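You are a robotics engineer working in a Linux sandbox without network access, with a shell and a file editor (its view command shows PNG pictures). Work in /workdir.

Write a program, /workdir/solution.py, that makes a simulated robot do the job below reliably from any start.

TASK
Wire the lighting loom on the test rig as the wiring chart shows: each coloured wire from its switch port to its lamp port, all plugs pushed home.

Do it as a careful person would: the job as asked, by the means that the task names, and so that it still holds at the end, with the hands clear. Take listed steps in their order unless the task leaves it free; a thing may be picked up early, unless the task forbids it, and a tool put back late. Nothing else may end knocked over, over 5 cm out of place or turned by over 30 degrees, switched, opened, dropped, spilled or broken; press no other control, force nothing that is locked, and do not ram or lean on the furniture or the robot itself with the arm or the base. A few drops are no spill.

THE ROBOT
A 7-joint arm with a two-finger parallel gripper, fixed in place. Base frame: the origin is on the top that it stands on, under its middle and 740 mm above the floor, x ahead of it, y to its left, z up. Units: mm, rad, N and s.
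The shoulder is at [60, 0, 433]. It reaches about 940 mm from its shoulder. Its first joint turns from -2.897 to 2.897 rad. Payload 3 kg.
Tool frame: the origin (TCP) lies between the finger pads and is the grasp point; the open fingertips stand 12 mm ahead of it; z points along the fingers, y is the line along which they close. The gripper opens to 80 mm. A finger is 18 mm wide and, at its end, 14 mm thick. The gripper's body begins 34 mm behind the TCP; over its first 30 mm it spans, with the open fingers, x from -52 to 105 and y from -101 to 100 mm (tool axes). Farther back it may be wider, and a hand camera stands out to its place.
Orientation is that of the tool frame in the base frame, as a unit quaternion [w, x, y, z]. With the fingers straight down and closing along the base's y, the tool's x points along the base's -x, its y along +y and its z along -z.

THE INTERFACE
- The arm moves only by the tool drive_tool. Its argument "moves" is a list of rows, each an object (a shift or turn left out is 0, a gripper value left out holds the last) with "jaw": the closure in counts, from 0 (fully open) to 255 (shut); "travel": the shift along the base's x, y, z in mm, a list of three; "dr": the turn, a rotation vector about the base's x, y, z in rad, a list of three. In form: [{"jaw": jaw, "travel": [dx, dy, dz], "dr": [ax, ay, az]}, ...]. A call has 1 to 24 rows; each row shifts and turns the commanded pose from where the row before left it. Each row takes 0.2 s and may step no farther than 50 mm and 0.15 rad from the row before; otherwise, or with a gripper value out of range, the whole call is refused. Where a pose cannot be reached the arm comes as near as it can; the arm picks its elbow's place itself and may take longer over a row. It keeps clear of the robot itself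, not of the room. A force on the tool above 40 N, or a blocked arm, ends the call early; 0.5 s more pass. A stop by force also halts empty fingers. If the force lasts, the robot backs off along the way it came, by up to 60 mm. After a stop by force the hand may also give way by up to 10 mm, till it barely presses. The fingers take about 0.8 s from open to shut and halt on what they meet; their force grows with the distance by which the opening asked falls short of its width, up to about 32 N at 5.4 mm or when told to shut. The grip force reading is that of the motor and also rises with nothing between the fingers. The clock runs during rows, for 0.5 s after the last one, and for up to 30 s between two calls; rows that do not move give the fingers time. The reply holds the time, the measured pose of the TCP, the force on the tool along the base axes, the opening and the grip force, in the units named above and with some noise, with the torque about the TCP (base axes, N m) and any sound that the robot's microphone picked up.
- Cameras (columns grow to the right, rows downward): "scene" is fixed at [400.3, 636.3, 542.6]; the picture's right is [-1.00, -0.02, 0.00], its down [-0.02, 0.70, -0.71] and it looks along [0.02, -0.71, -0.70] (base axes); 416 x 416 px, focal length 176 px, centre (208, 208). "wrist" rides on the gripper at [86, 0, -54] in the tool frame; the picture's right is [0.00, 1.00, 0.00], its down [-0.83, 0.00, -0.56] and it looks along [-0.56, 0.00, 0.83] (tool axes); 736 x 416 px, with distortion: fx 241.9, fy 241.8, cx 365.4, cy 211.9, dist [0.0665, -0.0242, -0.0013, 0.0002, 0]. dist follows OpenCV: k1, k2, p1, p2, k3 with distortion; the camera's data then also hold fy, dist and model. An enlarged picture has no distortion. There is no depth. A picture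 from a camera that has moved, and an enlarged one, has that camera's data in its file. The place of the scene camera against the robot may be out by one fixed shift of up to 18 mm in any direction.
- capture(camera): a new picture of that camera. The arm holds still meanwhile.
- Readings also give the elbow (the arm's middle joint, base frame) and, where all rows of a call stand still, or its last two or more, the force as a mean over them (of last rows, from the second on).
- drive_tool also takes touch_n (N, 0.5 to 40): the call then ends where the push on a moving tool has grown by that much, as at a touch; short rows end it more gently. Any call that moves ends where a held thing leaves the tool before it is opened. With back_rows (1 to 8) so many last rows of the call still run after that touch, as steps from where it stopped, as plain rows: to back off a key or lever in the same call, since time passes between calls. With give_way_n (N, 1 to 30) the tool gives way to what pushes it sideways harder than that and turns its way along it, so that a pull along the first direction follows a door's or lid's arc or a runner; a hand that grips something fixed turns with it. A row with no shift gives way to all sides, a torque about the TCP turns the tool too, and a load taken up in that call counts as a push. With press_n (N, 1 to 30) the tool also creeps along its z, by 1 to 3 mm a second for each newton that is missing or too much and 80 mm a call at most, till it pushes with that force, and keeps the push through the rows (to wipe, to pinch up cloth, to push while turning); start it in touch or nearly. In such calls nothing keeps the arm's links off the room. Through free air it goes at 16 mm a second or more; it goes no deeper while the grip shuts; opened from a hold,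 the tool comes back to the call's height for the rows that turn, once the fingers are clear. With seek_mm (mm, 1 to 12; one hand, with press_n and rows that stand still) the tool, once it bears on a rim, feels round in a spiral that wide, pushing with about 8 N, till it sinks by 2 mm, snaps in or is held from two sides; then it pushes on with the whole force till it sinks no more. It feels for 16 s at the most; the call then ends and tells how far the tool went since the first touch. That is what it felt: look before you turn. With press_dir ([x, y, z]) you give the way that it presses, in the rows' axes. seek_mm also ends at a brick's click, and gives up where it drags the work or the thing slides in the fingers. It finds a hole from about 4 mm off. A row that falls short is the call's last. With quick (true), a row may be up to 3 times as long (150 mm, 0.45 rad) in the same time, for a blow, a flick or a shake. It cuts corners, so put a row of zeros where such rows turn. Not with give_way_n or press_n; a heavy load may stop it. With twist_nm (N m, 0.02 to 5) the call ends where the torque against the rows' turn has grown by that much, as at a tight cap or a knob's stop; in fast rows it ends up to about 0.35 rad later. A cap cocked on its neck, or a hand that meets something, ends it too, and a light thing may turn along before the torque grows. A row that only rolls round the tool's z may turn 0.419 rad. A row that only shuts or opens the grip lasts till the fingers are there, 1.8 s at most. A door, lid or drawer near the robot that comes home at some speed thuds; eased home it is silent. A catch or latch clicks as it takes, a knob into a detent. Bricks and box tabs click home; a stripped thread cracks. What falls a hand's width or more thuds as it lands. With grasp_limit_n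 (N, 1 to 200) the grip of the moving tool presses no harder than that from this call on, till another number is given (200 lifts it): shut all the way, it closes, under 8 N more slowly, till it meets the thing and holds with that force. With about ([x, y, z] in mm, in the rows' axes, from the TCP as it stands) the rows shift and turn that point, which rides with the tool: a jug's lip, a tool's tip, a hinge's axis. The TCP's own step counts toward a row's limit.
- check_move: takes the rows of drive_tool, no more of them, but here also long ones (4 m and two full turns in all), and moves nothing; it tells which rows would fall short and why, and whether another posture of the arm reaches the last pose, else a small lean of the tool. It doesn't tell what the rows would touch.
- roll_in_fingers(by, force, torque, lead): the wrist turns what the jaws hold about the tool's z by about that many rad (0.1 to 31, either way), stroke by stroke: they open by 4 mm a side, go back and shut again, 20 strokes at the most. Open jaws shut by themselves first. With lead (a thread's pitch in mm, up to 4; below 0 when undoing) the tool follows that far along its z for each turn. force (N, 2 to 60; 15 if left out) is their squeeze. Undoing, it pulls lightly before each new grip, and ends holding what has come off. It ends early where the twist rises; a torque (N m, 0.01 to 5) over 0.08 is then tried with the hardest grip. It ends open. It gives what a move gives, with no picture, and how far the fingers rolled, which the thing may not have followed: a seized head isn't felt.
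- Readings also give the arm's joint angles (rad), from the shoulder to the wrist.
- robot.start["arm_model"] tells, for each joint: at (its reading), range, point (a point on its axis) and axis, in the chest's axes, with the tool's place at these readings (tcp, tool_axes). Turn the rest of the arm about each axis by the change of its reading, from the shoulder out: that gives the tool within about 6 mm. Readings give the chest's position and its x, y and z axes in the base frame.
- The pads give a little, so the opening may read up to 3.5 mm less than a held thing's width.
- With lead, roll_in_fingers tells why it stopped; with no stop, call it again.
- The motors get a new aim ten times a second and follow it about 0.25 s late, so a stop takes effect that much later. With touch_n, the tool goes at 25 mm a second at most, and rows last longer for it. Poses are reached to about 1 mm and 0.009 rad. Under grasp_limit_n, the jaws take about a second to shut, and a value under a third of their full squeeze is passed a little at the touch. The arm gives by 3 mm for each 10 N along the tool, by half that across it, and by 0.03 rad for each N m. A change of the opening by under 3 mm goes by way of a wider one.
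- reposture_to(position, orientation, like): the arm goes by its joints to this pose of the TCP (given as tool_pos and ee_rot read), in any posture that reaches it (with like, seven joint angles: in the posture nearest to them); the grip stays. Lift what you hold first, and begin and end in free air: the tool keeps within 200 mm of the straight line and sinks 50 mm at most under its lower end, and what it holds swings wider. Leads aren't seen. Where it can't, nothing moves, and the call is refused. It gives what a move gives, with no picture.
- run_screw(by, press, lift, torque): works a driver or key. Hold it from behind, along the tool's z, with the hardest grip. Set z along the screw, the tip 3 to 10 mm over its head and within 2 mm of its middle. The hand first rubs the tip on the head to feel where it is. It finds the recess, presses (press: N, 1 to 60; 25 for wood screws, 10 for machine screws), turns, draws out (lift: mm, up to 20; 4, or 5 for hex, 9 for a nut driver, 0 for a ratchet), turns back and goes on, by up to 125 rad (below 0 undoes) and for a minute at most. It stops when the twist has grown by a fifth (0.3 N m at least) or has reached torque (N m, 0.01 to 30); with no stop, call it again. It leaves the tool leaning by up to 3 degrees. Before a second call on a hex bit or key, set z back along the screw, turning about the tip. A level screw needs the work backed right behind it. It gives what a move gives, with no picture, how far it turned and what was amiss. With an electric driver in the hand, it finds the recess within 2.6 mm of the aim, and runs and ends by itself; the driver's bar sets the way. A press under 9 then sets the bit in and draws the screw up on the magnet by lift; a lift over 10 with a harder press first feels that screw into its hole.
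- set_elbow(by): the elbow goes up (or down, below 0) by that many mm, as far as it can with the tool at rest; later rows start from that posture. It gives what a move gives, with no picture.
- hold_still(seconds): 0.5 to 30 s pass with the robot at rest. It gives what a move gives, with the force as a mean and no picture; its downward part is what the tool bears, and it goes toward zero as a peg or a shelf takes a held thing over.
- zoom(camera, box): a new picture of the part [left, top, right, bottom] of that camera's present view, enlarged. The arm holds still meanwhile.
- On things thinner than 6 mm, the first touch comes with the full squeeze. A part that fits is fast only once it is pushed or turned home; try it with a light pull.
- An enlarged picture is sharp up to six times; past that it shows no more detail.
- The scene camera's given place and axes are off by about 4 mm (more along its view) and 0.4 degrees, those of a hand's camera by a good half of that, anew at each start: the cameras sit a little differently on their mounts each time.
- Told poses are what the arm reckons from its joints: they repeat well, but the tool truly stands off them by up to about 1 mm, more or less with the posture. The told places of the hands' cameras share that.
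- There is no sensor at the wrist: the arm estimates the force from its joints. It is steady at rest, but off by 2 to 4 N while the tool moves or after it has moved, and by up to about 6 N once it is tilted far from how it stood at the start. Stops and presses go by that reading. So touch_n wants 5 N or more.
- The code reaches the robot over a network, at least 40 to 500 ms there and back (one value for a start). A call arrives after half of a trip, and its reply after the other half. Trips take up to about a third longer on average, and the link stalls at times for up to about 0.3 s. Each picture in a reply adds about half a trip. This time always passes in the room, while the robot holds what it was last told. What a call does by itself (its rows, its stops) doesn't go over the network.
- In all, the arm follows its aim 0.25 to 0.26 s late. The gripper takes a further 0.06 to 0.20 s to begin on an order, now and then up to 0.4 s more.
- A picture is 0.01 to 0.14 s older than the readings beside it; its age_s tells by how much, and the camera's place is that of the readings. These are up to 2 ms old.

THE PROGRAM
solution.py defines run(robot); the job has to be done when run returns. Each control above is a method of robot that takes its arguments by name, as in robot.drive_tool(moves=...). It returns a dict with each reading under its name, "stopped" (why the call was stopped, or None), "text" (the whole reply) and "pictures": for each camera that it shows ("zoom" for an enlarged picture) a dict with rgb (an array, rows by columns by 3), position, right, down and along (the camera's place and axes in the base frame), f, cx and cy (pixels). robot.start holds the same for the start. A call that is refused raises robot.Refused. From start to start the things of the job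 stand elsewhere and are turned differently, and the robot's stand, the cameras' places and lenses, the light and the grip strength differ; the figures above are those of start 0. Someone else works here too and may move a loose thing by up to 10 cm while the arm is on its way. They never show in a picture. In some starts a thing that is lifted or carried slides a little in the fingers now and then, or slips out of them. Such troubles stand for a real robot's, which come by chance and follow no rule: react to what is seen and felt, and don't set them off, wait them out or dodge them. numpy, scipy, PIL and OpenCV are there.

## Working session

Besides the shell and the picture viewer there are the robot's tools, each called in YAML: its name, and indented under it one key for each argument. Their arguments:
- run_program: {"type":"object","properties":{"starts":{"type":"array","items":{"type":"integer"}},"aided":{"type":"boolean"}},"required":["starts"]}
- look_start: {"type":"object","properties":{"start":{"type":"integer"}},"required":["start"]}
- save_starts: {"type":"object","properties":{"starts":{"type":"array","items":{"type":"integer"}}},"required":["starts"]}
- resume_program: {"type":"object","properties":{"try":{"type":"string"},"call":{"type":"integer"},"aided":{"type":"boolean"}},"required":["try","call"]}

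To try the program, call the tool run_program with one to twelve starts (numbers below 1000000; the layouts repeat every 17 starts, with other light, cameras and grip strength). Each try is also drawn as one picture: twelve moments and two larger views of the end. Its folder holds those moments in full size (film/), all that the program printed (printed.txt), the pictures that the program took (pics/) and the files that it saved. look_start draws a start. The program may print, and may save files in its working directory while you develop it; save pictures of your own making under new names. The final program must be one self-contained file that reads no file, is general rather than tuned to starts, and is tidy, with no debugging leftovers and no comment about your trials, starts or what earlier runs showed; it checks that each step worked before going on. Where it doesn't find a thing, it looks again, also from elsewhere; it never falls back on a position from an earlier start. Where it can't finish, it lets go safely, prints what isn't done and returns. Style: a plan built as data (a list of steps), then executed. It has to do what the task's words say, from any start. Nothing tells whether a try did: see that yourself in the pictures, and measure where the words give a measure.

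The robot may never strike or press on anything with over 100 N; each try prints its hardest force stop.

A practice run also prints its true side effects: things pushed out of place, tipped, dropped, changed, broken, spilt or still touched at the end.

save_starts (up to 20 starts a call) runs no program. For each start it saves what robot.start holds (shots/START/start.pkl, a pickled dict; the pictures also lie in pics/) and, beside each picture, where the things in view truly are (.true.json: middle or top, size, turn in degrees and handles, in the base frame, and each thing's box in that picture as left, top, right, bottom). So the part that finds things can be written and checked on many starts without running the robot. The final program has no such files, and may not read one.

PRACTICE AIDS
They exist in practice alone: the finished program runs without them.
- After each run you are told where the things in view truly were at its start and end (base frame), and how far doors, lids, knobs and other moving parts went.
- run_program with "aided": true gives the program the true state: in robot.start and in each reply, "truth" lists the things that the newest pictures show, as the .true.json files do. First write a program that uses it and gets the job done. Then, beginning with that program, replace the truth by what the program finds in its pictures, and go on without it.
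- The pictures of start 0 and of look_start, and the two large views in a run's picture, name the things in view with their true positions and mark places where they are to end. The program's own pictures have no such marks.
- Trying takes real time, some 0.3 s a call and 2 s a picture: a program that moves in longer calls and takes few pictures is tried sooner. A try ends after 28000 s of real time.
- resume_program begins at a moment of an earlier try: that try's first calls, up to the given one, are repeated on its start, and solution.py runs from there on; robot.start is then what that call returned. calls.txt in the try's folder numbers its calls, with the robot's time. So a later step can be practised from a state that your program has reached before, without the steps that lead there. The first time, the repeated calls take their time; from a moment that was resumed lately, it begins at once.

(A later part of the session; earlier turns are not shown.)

View /workdir/pics/scenes.png

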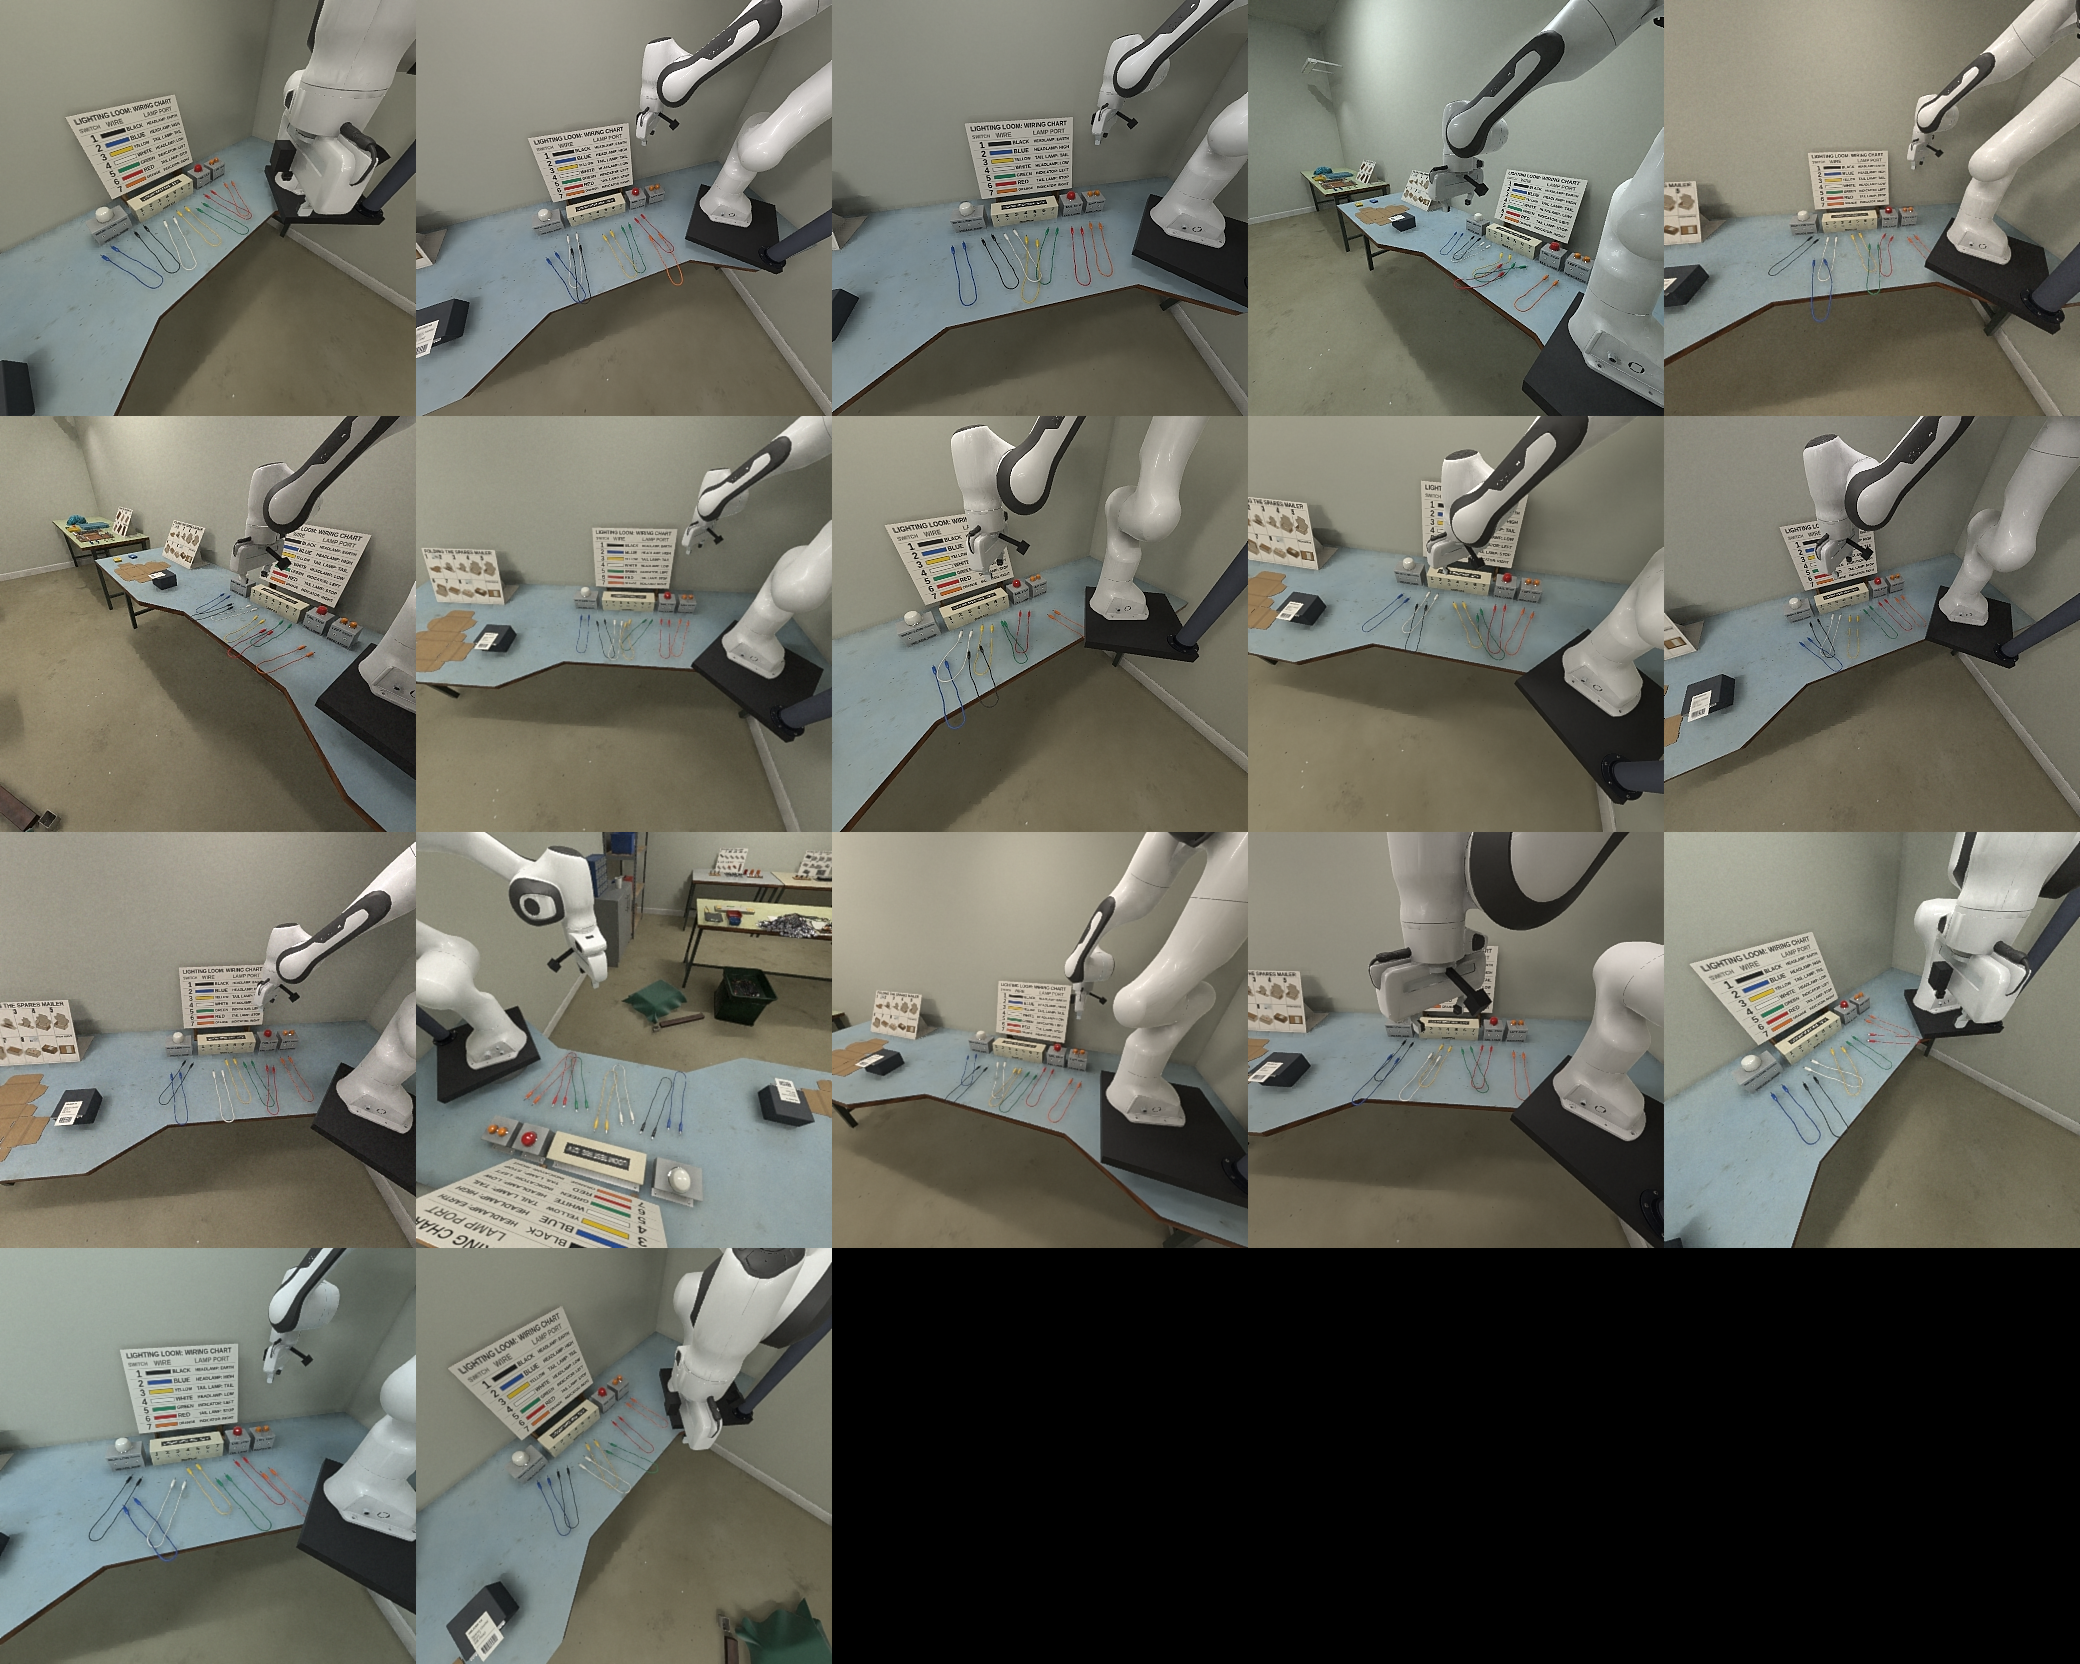

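View /workdir/pics/wrists_a.png

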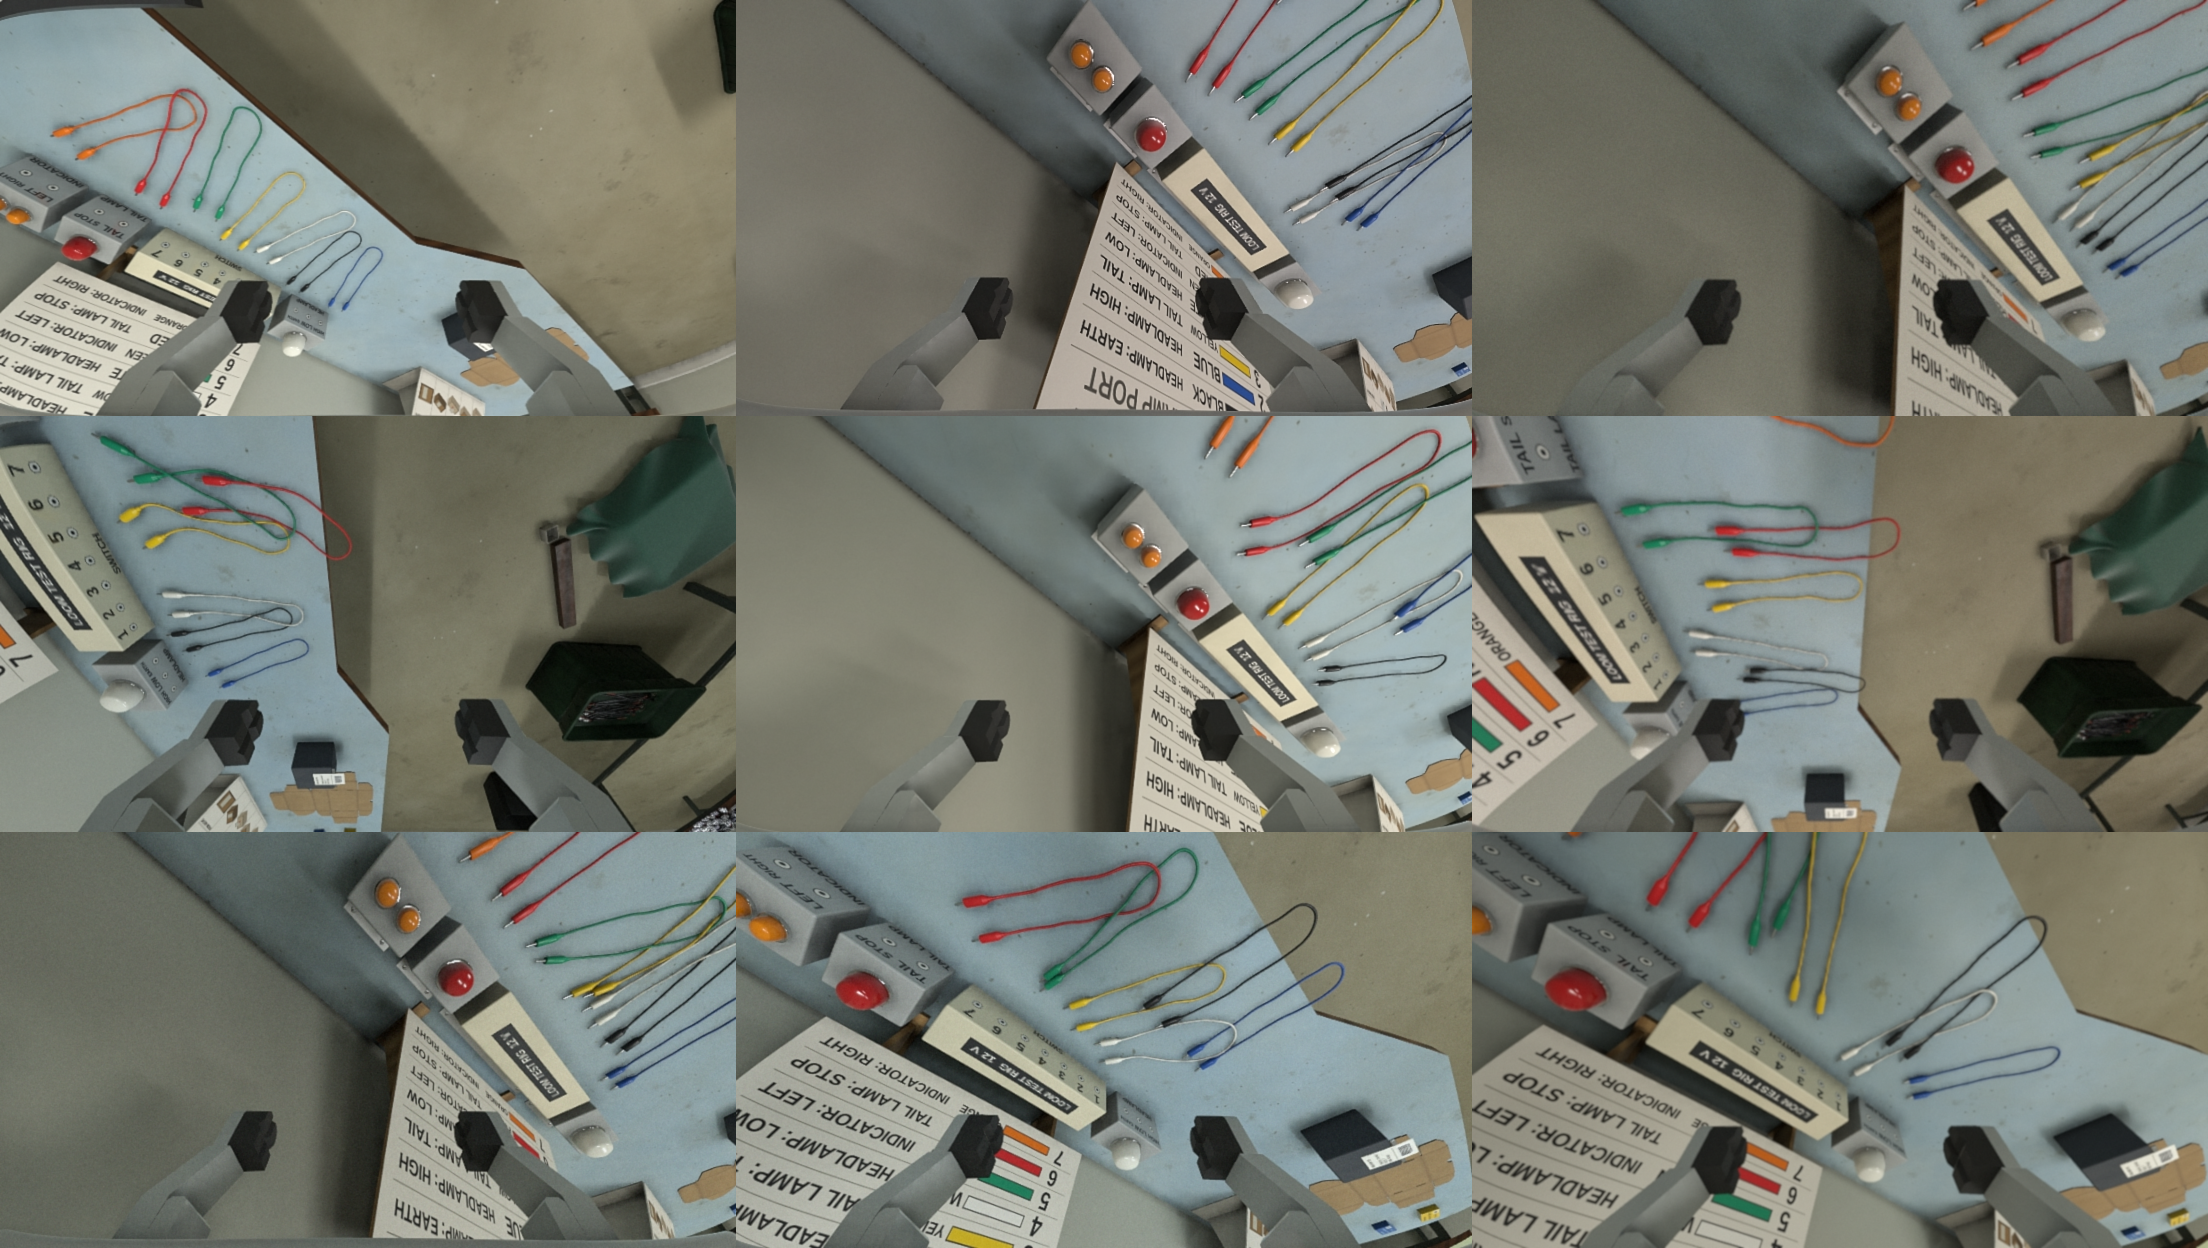

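View /workdir/pics/wrists_b.png

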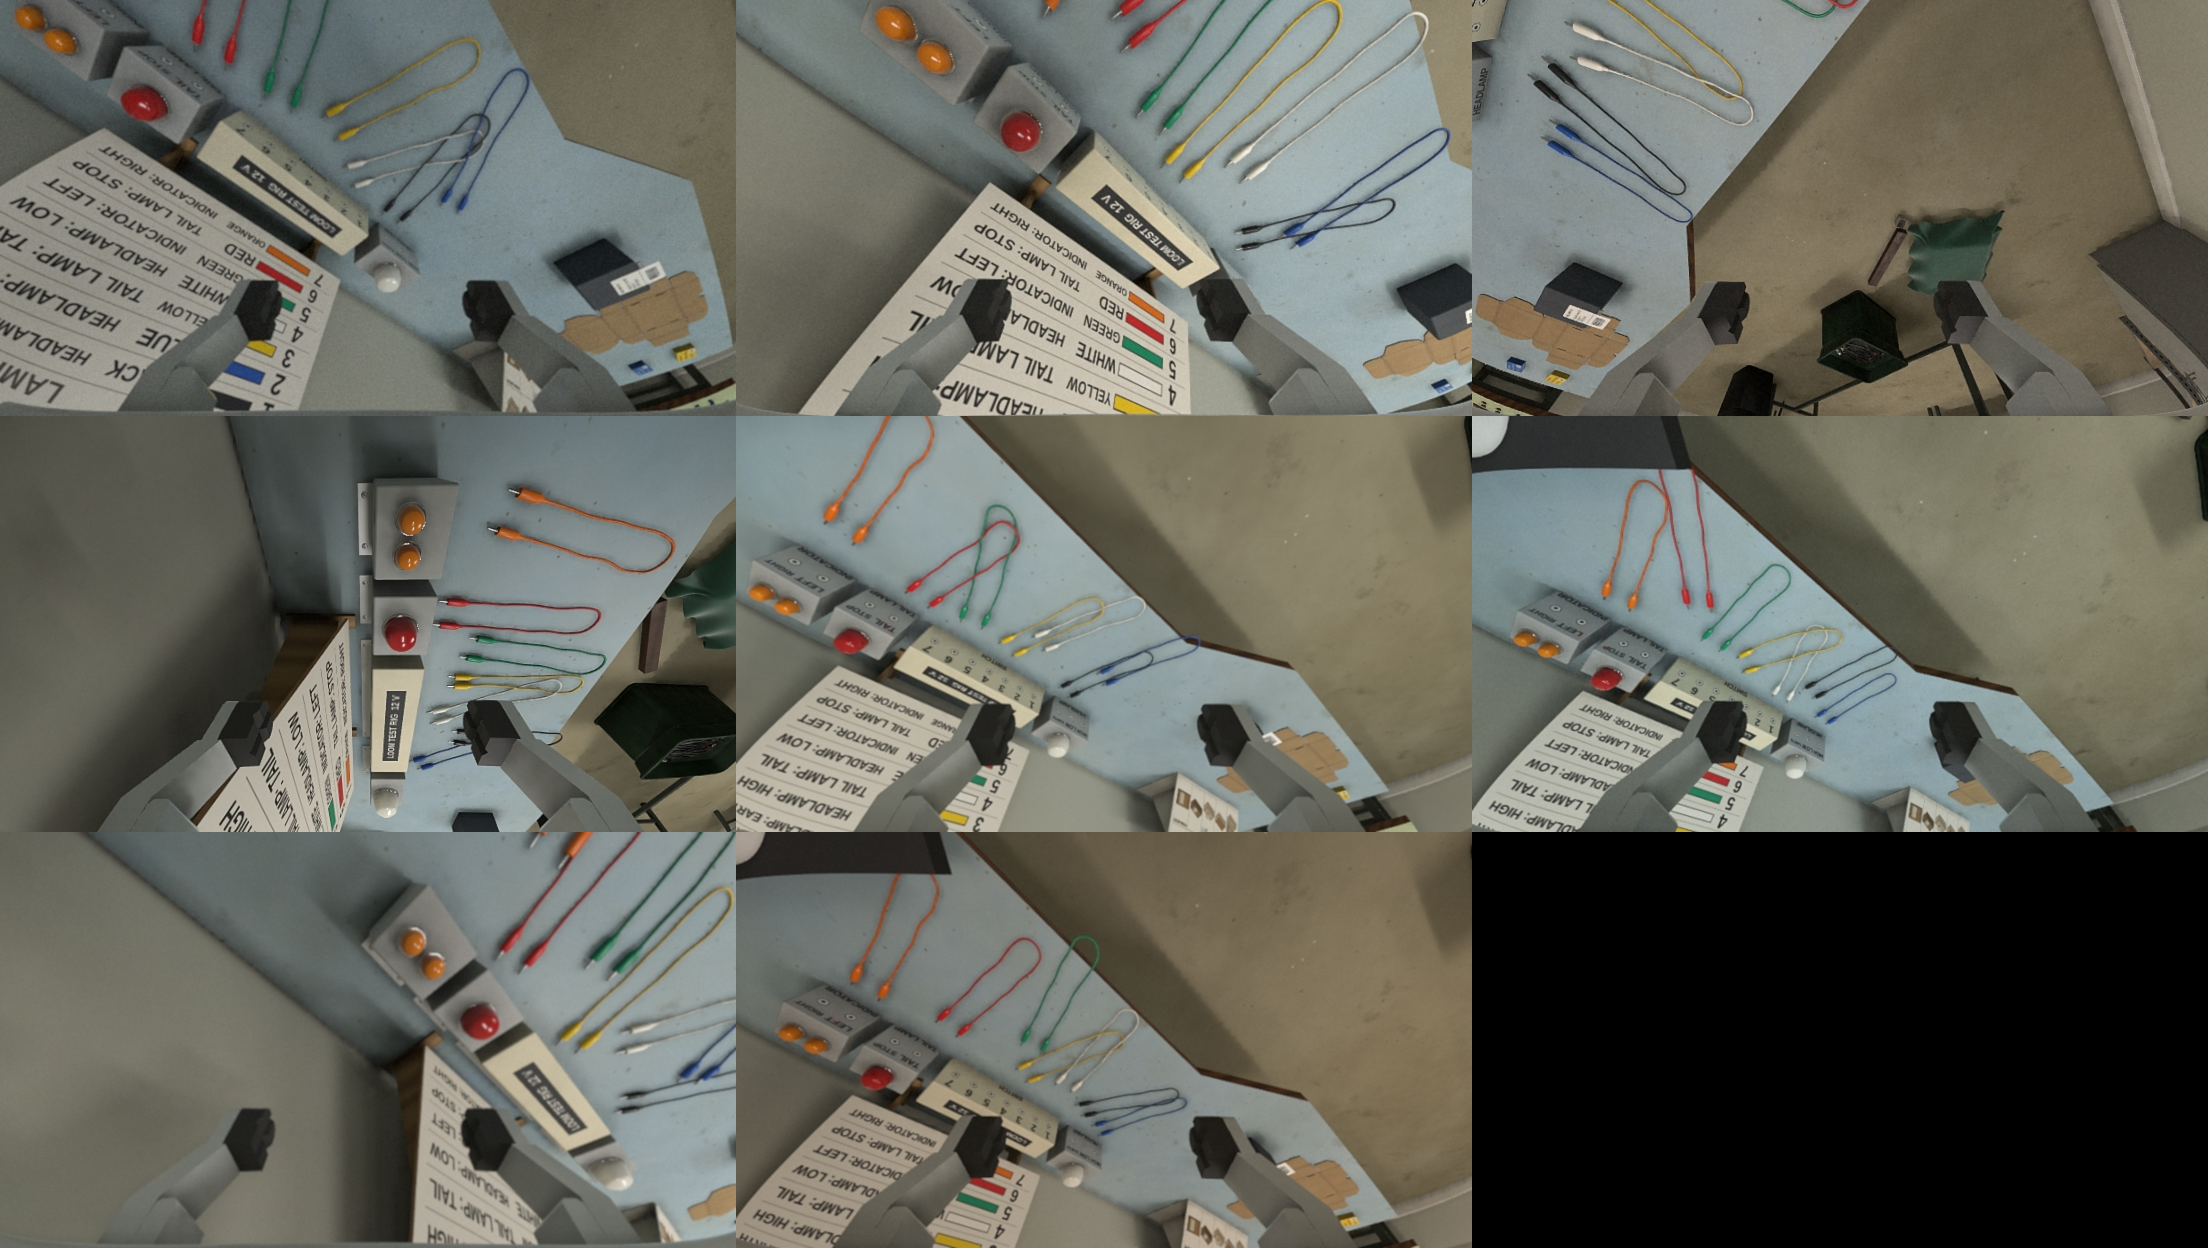

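```bash
cd /workdir; python3 -c "
import json
for i in range(17):
    print('---',i)
    seen=set()
    for c in ['scene','wrist']:
        d=json.load(open(f'shots/{i}/pics/000_{c}.true.json'))
        for t in d['things']:
            k=(t['name'],tuple(t.get('centre',t.get('top',[]))))
            if k in seen: continue
            seen.add(k)
            if 'wire' in t['name']: continue
            if 'plug' in t['name']: print(t['name'][:6],t['centre'],t['yaw'],t.get('tilt'),end=' | ')
            else: print('\n  ',t)
    print()
"
```

```text
--- 0
blue b [781.0, 334.0, 6.0] -117.0 90 | blue b [762.0, 296.0, 6.0] -117.0 90 | black  [701.0, 230.0, 6.0] -134.0 90 | black  [672.0, 200.0, 6.0] -134.0 90 | white  [599.0, 173.0, 6.0] -152.0 90 | white  [562.0, 153.0, 6.0] -152.0 90 | yellow [551.0, 114.0, 6.0] -137.0 90 | yellow [520.0, 86.0, 6.0] -137.0 90 | green  [465.0, 91.0, 6.0] -125.0 90 | green  [440.0, 57.0, 6.0] -125.0 90 | 
--- 1
blue b [651.0, 536.0, 6.0] -109.0 90 | blue b [636.0, 498.0, 6.0] -112.0 90 | black  [586.0, 454.0, 6.0] -132.0 90 | black  [561.0, 423.0, 6.0] -135.0 90 | white  [641.0, 410.0, 6.0] -136.0 90 | white  [611.0, 380.0, 6.0] -138.0 90 | yellow [489.0, 329.0, 6.0] -119.0 90 | yellow [468.0, 294.0, 6.0] -126.0 90 | green  [429.0, 250.0, 6.0] -131.0 90 | green  [404.0, 221.0, 6.0] -139.0 90 | 
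--- 2
blue b [719.0, 521.0, 6.0] -118.0 90 | blue b [699.0, 483.0, 6.0] -118.0 90 | black  [647.0, 430.0, 6.0] -112.0 90 | black  [630.0, 392.0, 6.0] -111.0 90 | white  [590.0, 359.0, 6.0] -113.0 90 | white  [571.0, 320.0, 6.0] -113.0 90 | yellow [509.0, 323.0, 6.0] -139.0 88 | yellow [463.0, 311.0, 6.0] -142.0 88 | green  [460.0, 238.0, 6.0] -163.0 90 | green  [426.0, 213.0, 6.0] -160.0 90 | 
--- 3
blue b [832.0, -240.0, 6.0] -155.0 90 | blue b [794.0, -258.0, 6.0] -155.0 90 | black  [724.0, -276.0, 6.0] -165.0 90 | black  [685.0, -289.0, 6.0] -172.0 90 | white  [639.0, -266.0, 6.0] -176.0 90 | white  [598.0, -264.0, 6.0] 178.0 90 | yellow [508.0, -249.0, 6.0] -155.0 90 | yellow [470.0, -267.0, 6.0] -155.0 90 | green  [422.0, -219.0, 7.0] 8.0 93 | green  [383.0, -241.0, 6.0] -29.0 90 | 
--- 4
blue b [541.0, 429.0, 6.0] -130.0 90 | blue b [507.0, 396.0, 6.0] -110.0 88 | black  [685.0, 346.0, 6.0] -171.0 90 | black  [644.0, 340.0, 6.0] -172.0 90 | white  [609.0, 297.0, 6.0] -141.0 90 | white  [576.0, 271.0, 6.0] -139.0 90 | yellow [523.0, 208.0, 6.0] -121.0 90 | yellow [502.0, 172.0, 6.0] -121.0 90 | green  [411.0, 209.0, 6.0] -143.0 89 | green  [377.0, 183.0, 6.0] -142.0 90 | 
--- 5
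black  [746.0, -55.0, 6.0] 173.0 90 | black  [720.0, -36.0, 6.0] 180.0 90 | white  [674.0, -123.0, 6.0] 173.0 90 | white  [631.0, -119.0, 6.0] 166.0 90 | yellow [580.0, -67.0, 6.0] -167.0 90 | yellow [538.0, -65.0, 6.0] -177.0 90 | green  [481.0, -129.0, 6.0] -170.0 90 | green  [439.0, -136.0, 6.0] -170.0 90 | red bu [490.0, -13.0, 6.0] 177.0 90 | red bu [461.0, -27.0, 6.0] -179.0 90 | 
--- 6
blue b [732.0, 372.0, 6.0] -128.0 90 | blue b [706.0, 338.0, 6.0] -128.0 90 | black  [639.0, 330.0, 6.0] -118.0 90 | black  [621.0, 291.0, 6.0] -118.0 90 | white  [583.0, 253.0, 6.0] -130.0 90 | white  [552.0, 228.0, 6.0] -139.0 90 | yellow [529.0, 220.0, 6.0] -150.0 90 | yellow [531.0, 188.0, 6.0] -147.0 90 | green  [481.0, 125.0, 6.0] -177.0 90 | green  [454.0, 102.0, 6.0] -162.0 90 | 
--- 7
blue b [653.0, 356.0, 6.0] -136.0 90 | blue b [623.0, 327.0, 6.0] -136.0 90 | black  [564.0, 273.0, 6.0] -153.0 90 | black  [530.0, 239.0, 6.0] -141.0 90 | white  [645.0, 179.0, 6.0] -168.0 90 | white  [603.0, 171.0, 6.0] -168.0 90 | yellow [572.0, 130.0, 6.0] -163.0 90 | yellow [531.0, 121.0, 6.0] -160.0 90 | green  [497.0, 86.0, 6.0] -147.0 90 | green  [482.0, 87.0, 6.0] -145.0 90 | 
--- 8
blue b [757.0, 342.0, 6.0] -161.0 90 | blue b [717.0, 328.0, 6.0] -161.0 90 | black  [658.0, 310.0, 6.0] -130.0 88 | black  [632.0, 277.0, 6.0] -131.0 88 | white  [695.0, 229.0, 6.0] -145.0 90 | white  [660.0, 205.0, 6.0] -145.0 90 | yellow [571.0, 164.0, 6.0] -102.0 90 | yellow [550.0, 128.0, 6.0] -107.0 90 | green  [459.0, 120.0, 6.0] -123.0 90 | green  [478.0, 86.0, 6.0] -113.0 90 | 
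--- 9
blue b [683.0, 434.0, 6.0] -103.0 90 | blue b [664.0, 398.0, 6.0] -107.0 87 | black  [712.0, 319.0, 6.0] -130.0 90 | black  [687.0, 283.0, 6.0] -124.0 90 | white  [632.0, 226.0, 6.0] -159.0 90 | white  [592.0, 214.0, 6.0] -165.0 90 | yellow [539.0, 201.0, 6.0] -155.0 90 | yellow [501.0, 183.0, 6.0] -155.0 90 | green  [486.0, 126.0, 6.0] -119.0 90 | green  [466.0, 89.0, 6.0] -119.0 90 | 
--- 10
blue b [709.0, 351.0, 6.0] -127.0 90 | blue b [683.0, 319.0, 6.0] -127.0 88 | black  [721.0, 256.0, 6.0] -162.0 90 | black  [681.0, 243.0, 6.0] -162.0 90 | white  [568.0, 213.0, 6.0] -131.0 90 | white  [540.0, 181.0, 6.0] -131.0 90 | yellow [565.0, 117.0, 6.0] -127.0 90 | yellow [539.0, 83.0, 6.0] -127.0 90 | green  [488.0, 73.0, 6.0] -125.0 90 | green  [465.0, 39.0, 6.0] -129.0 90 | 
--- 11
blue b [471.0, -634.0, 6.0] 131.0 90 | blue b [444.0, -603.0, 6.0] 131.0 90 | black  [379.0, -597.0, 6.0] 122.0 90 | black  [357.0, -561.0, 6.0] 122.0 90 | white  [347.0, -511.0, 6.0] 161.0 90 | white  [309.0, -495.0, 6.0] 156.0 90 | yellow [251.0, -489.0, 6.0] 150.0 90 | yellow [220.0, -463.0, 6.0] 140.0 90 | green  [224.0, -380.0, 6.0] 163.0 90 | red bu [124.0, -299.0, 6.0] 138.0 90 | 
--- 12
blue b [845.0, -158.0, 6.0] -151.0 90 | blue b [809.0, -182.0, 6.0] -151.0 90 | black  [733.0, -96.0, 6.0] 174.0 88 | black  [690.0, -97.0, 6.0] 178.0 90 | white  [653.0, -150.0, 6.0] -156.0 90 | white  [617.0, -162.0, 6.0] -161.0 90 | yellow [544.0, -132.0, 6.0] -179.0 90 | yellow [519.0, -135.0, 6.0] 178.0 90 | green  [473.0, -125.0, 6.0] 170.0 90 | green  [432.0, -117.0, 6.0] 170.0 90 | 
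--- 13
blue b [674.0, 339.0, 6.0] -151.0 90 | blue b [634.0, 325.0, 6.0] -146.0 89 | black  [720.0, 246.0, 6.0] -148.0 90 | black  [683.0, 225.0, 6.0] -148.0 90 | white  [561.0, 202.0, 6.0] -155.0 90 | white  [523.0, 184.0, 6.0] -155.0 90 | yellow [577.0, 129.0, 6.0] -152.0 90 | yellow [539.0, 108.0, 6.0] -152.0 90 | green  [492.0, 76.0, 6.0] -123.0 90 | green  [474.0, 38.0, 6.0] -121.0 90 | 
--- 14
blue b [736.0, 373.0, 6.0] -137.0 90 | blue b [705.0, 344.0, 6.0] -137.0 90 | black  [630.0, 343.0, 6.0] -145.0 90 | black  [595.0, 319.0, 6.0] -145.0 90 | white  [635.0, 268.0, 6.0] -118.0 90 | white  [613.0, 235.0, 6.0] -121.0 90 | yellow [540.0, 184.0, 6.0] -161.0 90 | yellow [492.0, 181.0, 6.0] -150.0 90 | green  [469.0, 144.0, 6.0] -136.0 90 | green  [439.0, 115.0, 6.0] -136.0 90 | 
--- 15
blue b [637.0, 366.0, 6.0] -107.0 90 | blue b [631.0, 324.0, 6.0] -98.0 90 | black  [727.0, 272.0, 6.0] -162.0 90 | black  [687.0, 259.0, 6.0] -162.0 90 | white  [578.0, 193.0, 6.0] -159.0 90 | white  [538.0, 178.0, 6.0] -159.0 90 | yellow [566.0, 116.0, 6.0] -114.0 90 | yellow [549.0, 78.0, 6.0] -114.0 90 | green  [440.0, 99.0, 6.0] -113.0 90 | green  [423.0, 61.0, 6.0] -113.0 90 | 
--- 16
blue b [722.0, 398.0, 6.0] -152.0 90 | blue b [684.0, 382.0, 6.0] -159.0 90 | black  [647.0, 356.0, 6.0] -164.0 90 | black  [607.0, 344.0, 6.0] -167.0 90 | white  [550.0, 328.0, 6.0] -131.0 90 | white  [526.0, 294.0, 6.0] -129.0 88 | yellow [525.0, 232.0, 6.0] -156.0 90 | yellow [486.0, 218.0, 6.0] -151.0 90 | green  [435.0, 270.0, 6.0] -121.0 90 | green  [413.0, 234.0, 6.0] -121.0 90 | 
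```

View /workdir/runs/002_start1/pics/000_scene.png

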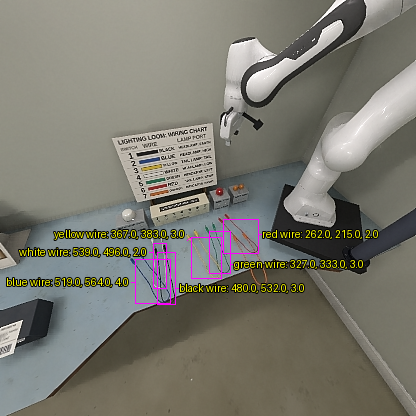

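```bash
mkdir -p /workdir/dev; cd /workdir; cat > dev/head.py <<'EOF'
import numpy as np, cv2, pickle, time
from scipy.spatial.transform import Rotation as Rot

def quat_R(q):
    return Rot.from_quat([q[1], q[2], q[3], q[0]]).as_matrix()

def tool_R(heading, lean=0.0):
    """-x of tool along heading; lean tips the fingers toward heading"""
    d = np.array([np.cos(heading), np.sin(heading), 0.0]); up = np.array([0, 0, 1.0])
    z = -up*np.cos(lean) + d*np.sin(lean)
    x = -d*np.cos(lean) - up*np.sin(lean)
    return np.column_stack([x, np.cross(z, x), z])

class Arm:
    def __init__(s, robot):
        s.r = robot; s.last = robot.start
        s.p = np.array(robot.start['tool_pos'], float); s.R = quat_R(robot.start['ee_rot']); s.n = 0
    def go(s, p=None, R=None, step=40, jaw=None, **kw):
        p = s.p if p is None else np.array(p, float); R = s.R if R is None else R
        rv = Rot.from_matrix(R @ s.R.T).as_rotvec(); d = p - s.p
        n = int(max(1, np.ceil(np.linalg.norm(d)/step), np.ceil(np.linalg.norm(rv)/0.14)))
        row = {'travel': list(d/n), 'dr': list(rv/n)}
        if jaw is not None: row['jaw'] = jaw
        for k in range(0, n, 24):
            s.last = s.r.drive_tool(moves=[row]*min(24, n-k), **kw)
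            if s.last['stopped']: print('STOP', s.last['stopped']); break
        s.p, s.R = p, R
        print('go', np.round(p, 1), '->', s.last['tool_pos'], np.round(Rot.from_matrix(quat_R(s.last['ee_rot']) @ R.T).as_rotvec(), 4), s.last['ft_force'], s.last['opening'], s.last['joint angles'], list(s.last['pictures']))
        return s.last
    def snap(s, name, cam='wrist', box=None):
        r = s.r.capture(camera=cam) if box is None else s.r.zoom(camera=cam, box=box)
        pickle.dump(r, open(name + '.pkl', 'wb'))
        return r
EOF
cat > dev/geo.py <<'EOF'
import numpy as np, cv2, pickle
def K(p): return np.array([[p['f'],0,p['cx']],[0,p.get('fy',p['f']),p['cy']],[0,0,1.]])
def D(p): 
    d=p.get('dist'); return np.zeros(5) if d is None else np.array(d,float)
def Rc(p): return np.column_stack([p['right'],p['down'],p['along']])
def rays(p,uv):
    n=cv2.undistortPoints(np.array(uv,float).reshape(-1,1,2),K(p),D(p)).reshape(-1,2)
    r=np.c_[n,np.ones(len(n))]@Rc(p).T
    return r/np.linalg.norm(r,axis=1)[:,None]
def onz(p,uv,z):
    r=rays(p,uv); return p['position']+r*((z-p['position'][2])/r[:,2])[:,None]
def proj(p,X):
    c=(np.array(X,float).reshape(-1,3)-p['position'])@Rc(p)
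    return cv2.projectPoints(c,np.zeros(3),np.zeros(3),K(p),D(p))[0].reshape(-1,2)
def tri(obs):
    A=np.zeros((3,3));b=np.zeros(3);L=[]
    for p,uv in obs:
        r=rays(p,[uv])[0];M=np.eye(3)-np.outer(r,r);A+=M;b+=M@p['position'];L.append((M,p['position']))
    X=np.linalg.solve(A,b);return X,[round(float(np.linalg.norm(M@(X-c))),2) for M,c in L]
def load(f):
    r=pickle.load(open(f,'rb')); return list(r['pictures'].values())[-1]
EOF
python3 -c "
import sys; sys.path.insert(0,'dev')
from geo import *
d=pickle.load(open('shots/0/start.pkl','rb'));w=d['pictures']['wrist'];s=d['pictures']['scene']
print(tri([(w,(79,248)),(s,(198,168))]))
print(tri([(w,(293,344)),(s,(102,214))]))
print(tri([(w,(16,216)),(s,(213,160))]))
"
```

```text
(array([463.04112755, -77.0534143 , 103.99466383]), [5.87, 5.87])
(array([777.54699414, 222.38919751, 103.07538338]), [5.82, 5.82])
(array([ 393.63380421, -124.58597956,  114.62582594]), [1.94, 1.94])
```

```bash
cd /workdir; cat dev/head.py > solution.py; cat >> solution.py <<'EOF'
def run(robot):
    a = Arm(robot)
    h = np.radians(-46.4); d = np.array([np.cos(h), np.sin(h), 0]); l = np.array([-d[1], d[0], 0]); up = np.array([0,0,1.])
    c = np.array([620, 73, 0.])
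    a.snap('chart', 'scene', [50, 80, 190, 220])
    a.snap('base', 'scene', [220, 110, 400, 290])
    a.go(c - 250*d + 330*up, tool_R(h, 0.5)); a.snap('over0')
    a.go(c - 250*d + 330*up, tool_R(h, 0.0)); a.snap('over1')
    for i, s in enumerate([200, 0, -200]):
        a.go(c - 170*d + s*l + 80*up, tool_R(h, 0.5)); r = a.snap(f'near{i}')
        r = a.snap(f'nearz{i}', 'wrist', [240, 130, 490, 330])
        print({k: (v if k != 'rgb' else v.shape) for k, v in r['pictures']['zoom'].items()})
        a.snap(f'sc{i}', 'scene')
    print(r['text']); print(a.last['text'])
EOF
```

```text
(no output)
```

run_program:
  starts: [0]
  aided: true

```text
start 0: the program ran to its end; ended at 15 s after 18 calls; force stops 0; side effects: none; picture: runs/003_start0/film.png
truly, at the start (base frame, mm): blue wire middle [653.0, 375.0, 2.0]; blue bullet plug middle [781.0, 334.0, 6.0], turned -117.0 degrees; blue bullet plug middle [762.0, 296.0, 6.0], turned -117.0 degrees; black wire middle [591.0, 307.0, 2.0]; black bullet plug middle [701.0, 230.0, 6.0], turned -134.0 degrees; black bullet plug middle [672.0, 200.0, 6.0], turned -134.0 degrees; white wire middle [517.0, 280.0, 2.0]; white bullet plug middle [599.0, 173.0, 6.0], turned -152.0 degrees; white bullet plug middle [562.0, 153.0, 6.0], turned -152.0 degrees; yellow wire middle [445.0, 197.0, 2.0]; yellow bullet plug middle [551.0, 114.0, 6.0], turned -137.0 degrees; yellow bullet plug middle [520.0, 86.0, 6.0], turned -137.0 degrees; green wire middle [344.0, 152.0, 2.0]; green bullet plug middle [465.0, 91.0, 6.0], turned -125.0 degrees; green bullet plug middle [440.0, 57.0, 6.0], turned -125.0 degrees; red wire middle [319.0, 69.0, 3.0]
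truly, at the end (base frame, mm): blue wire middle [653.0, 375.0, 2.0]; blue bullet plug middle [781.0, 334.0, 6.0], turned -117.0 degrees; blue bullet plug middle [762.0, 296.0, 6.0], turned -117.0 degrees; black wire middle [591.0, 307.0, 2.0]; black bullet plug middle [701.0, 230.0, 6.0], turned -134.0 degrees; black bullet plug middle [672.0, 200.0, 6.0], turned -134.0 degrees; white wire middle [517.0, 280.0, 2.0]; white bullet plug middle [599.0, 173.0, 6.0], turned -152.0 degrees; white bullet plug middle [562.0, 153.0, 6.0], turned -152.0 degrees; yellow wire middle [445.0, 197.0, 2.0]; yellow bullet plug middle [551.0, 114.0, 6.0], turned -137.0 degrees; yellow bullet plug middle [520.0, 86.0, 6.0], turned -137.0 degrees; green wire middle [344.0, 152.0, 2.0]; green bullet plug middle [465.0, 91.0, 6.0], turned -125.0 degrees; green bullet plug middle [440.0, 57.0, 6.0], turned -125.0 degrees; red wire middle [319.0, 69.0, 3.0]
go [447.6 254.  330. ] -> [448.0, 254.2, 329.4] [ 0.0052 -0.0017 -0.0017] [-0.9, -1.1, 1.8] 80.0 [0.67, -0.086, 0.044, 2.48, -0.686, 0.845, 2.016] []
go [447.6 254.  330. ] -> [448.1, 254.5, 330.2] [ 0.0003 -0.0045  0.0016] [-0.5, 0.1, -0.5] 80.0 [0.672, -0.105, -0.093, 2.478, -0.017, 0.764, 1.401] []
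go [647.6 334.   80. ] -> [647.3, 334.2, 79.5] [-0.0014 -0.001  -0.0011] [-1.3, 1.3, 1.0] 80.0 [0.876, 0.972, -0.328, 1.641, -0.445, 0.562, 1.88] []
{'position': array([577.9, 408.1,  85.8]), 'right': array([0.7237, 0.6901, 0.0008]), 'down': array([ 0.3127, -0.329 ,  0.891 ]), 'along': array([ 0.6153, -0.6446, -0.4538]), 'f': 508.2, 'cx': 368.7, 'cy': 170.6, 'age_s': 0.05, 'rgb': (416, 736, 3)}
go [502.8 196.1  80. ] -> [502.5, 196.3, 79.5] [ 0.0022 -0.0062  0.0032] [-0.3, 0.0, -0.1] 80.0 [1.319, 0.824, -0.703, 2.407, -0.133, 0.059, 1.735] []
{'position': array([433.4, 270. ,  86.2]), 'right': array([0.7237, 0.6901, 0.0009]), 'down': array([ 0.3129, -0.3293,  0.8908]), 'along': array([ 0.6152, -0.6444, -0.4542]), 'f': 508.2, 'cx': 368.7, 'cy': 170.6, 'age_s': 0.044, 'rgb': (416, 736, 3)}
go [357.9  58.2  80. ] -> [357.9, 59.0, 79.6] [ 0.0022 -0.0062  0.0032] [-1.3, 0.2, 2.2] 80.0 [1.417, 0.86, -0.733, 2.929, -0.075, -0.447, 1.745] []
{'position': array([288.4, 132.2,  85.9]), 'right': array([7.236e-01, 6.902e-01, 6.000e-04]), 'down': array([ 0.3133, -0.3293,  0.8907]), 'along': array([ 0.615 , -0.6443, -0.4545]), 'f': 508.2, 'cx': 368.7, 'cy': 170.6, 'age_s': 0.029, 'rgb': (416, 736, 3)}
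2.10 times; it has an f, cx and cy of its own
t: 13.5
tool_pos: [357.9, 59.0, 79.6]
ee_rot: [0.23, 0.381, 0.891, -0.095]
ft_force: [-1.3, 0.2, 2.2]
ft_torque: [0.47, 0.19, -0.1]
opening: 80.0
finger_force: 0.0
joint angles: [1.417, 0.86, -0.733, 2.929, -0.075, -0.447, 1.745]
elbow: [157.0, 268.0, 593.0]
joints allow a turn about the tool's z of: [1.222, -6.109]
chest position: [0.1, 0.1, 433.1]
chest axes: [[1.0, 0.0, 0.0], [0.0, 1.0, 0.0], [0.0, 0.0, 1.0]]
```

```bash
cd /workdir; ls -R runs/003_start0; cat runs/003_start0/calls.txt; python3 -c "
import sys; sys.path.insert(0,'dev')
from geo import *
R='runs/003_start0/'
L=lambda n: load(R+n+'.pkl')['rgb']
print(L('chart').shape)
cv2.imwrite('pics/a.png',np.vstack([np.hstack([L('over0'),L('over1')])]+[np.hstack([L(f'near{i}'),L(f'nearz{i}')]) for i in range(3)])[:,:,::-1])
cv2.imwrite('pics/b.png',np.hstack([L(n) for n in ['chart','base','sc1','sc2']])[:,:,::-1])
for n in ['near0','nearz0','nearz1','nearz2','chart']:
  print(n,[t for t in pickle.load(open(R+n+'.pkl','rb'))['truth'] if 'wire' not in t['name'] and 'plug' not in t['name']])
"
```

```text
runs/003_start0:
base.pkl
calls.txt
chart.pkl
film
film.png
near0.pkl
near1.pkl
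near2.pkl
nearz0.pkl
nearz1.pkl
nearz2.pkl
over0.pkl
over1.pkl
pics
printed.txt
sc0.pkl
sc1.pkl
sc2.pkl
solution.py

runs/003_start0/film:
00_0s.png
01_0s.png
02_8s.png
03_8s.png
04_9s.png
05_9s.png
06_12s.png
07_12s.png
08_15s.png
09_15s.png
10_15s.png
11_15s.png

runs/003_start0/pics:
000_scene.json
000_scene.png
000_wrist.json
000_wrist.png
001_zoom.json
001_zoom.png
002_zoom.json
002_zoom.png
004_wrist.json
004_wrist.png
006_wrist.json
006_wrist.png
009_wrist.json
009_wrist.png
010_zoom.json
010_zoom.png
011_scene.json
011_scene.png
013_wrist.json
013_wrist.png
014_zoom.json
014_zoom.png
015_scene.json
015_scene.png
017_wrist.json
017_wrist.png
018_zoom.json
018_zoom.png
019_scene.json
019_scene.png
1 0.1 s zoom
2 0.5 s zoom
3 2.8 s drive_tool
4 3.0 s capture
5 4.7 s drive_tool
6 5.0 s capture
7 7.8 s drive_tool
8 8.1 s capture
9 8.4 s zoom
10 8.8 s capture
11 10.7 s drive_tool
12 10.9 s capture
13 11.3 s zoom
14 11.7 s capture
15 13.5 s drive_tool
16 13.8 s capture
17 14.2 s zoom
18 14.6 s capture
(416, 416, 3)
near0 []
nearz0 []
nearz1 []
nearz2 []
chart []
```

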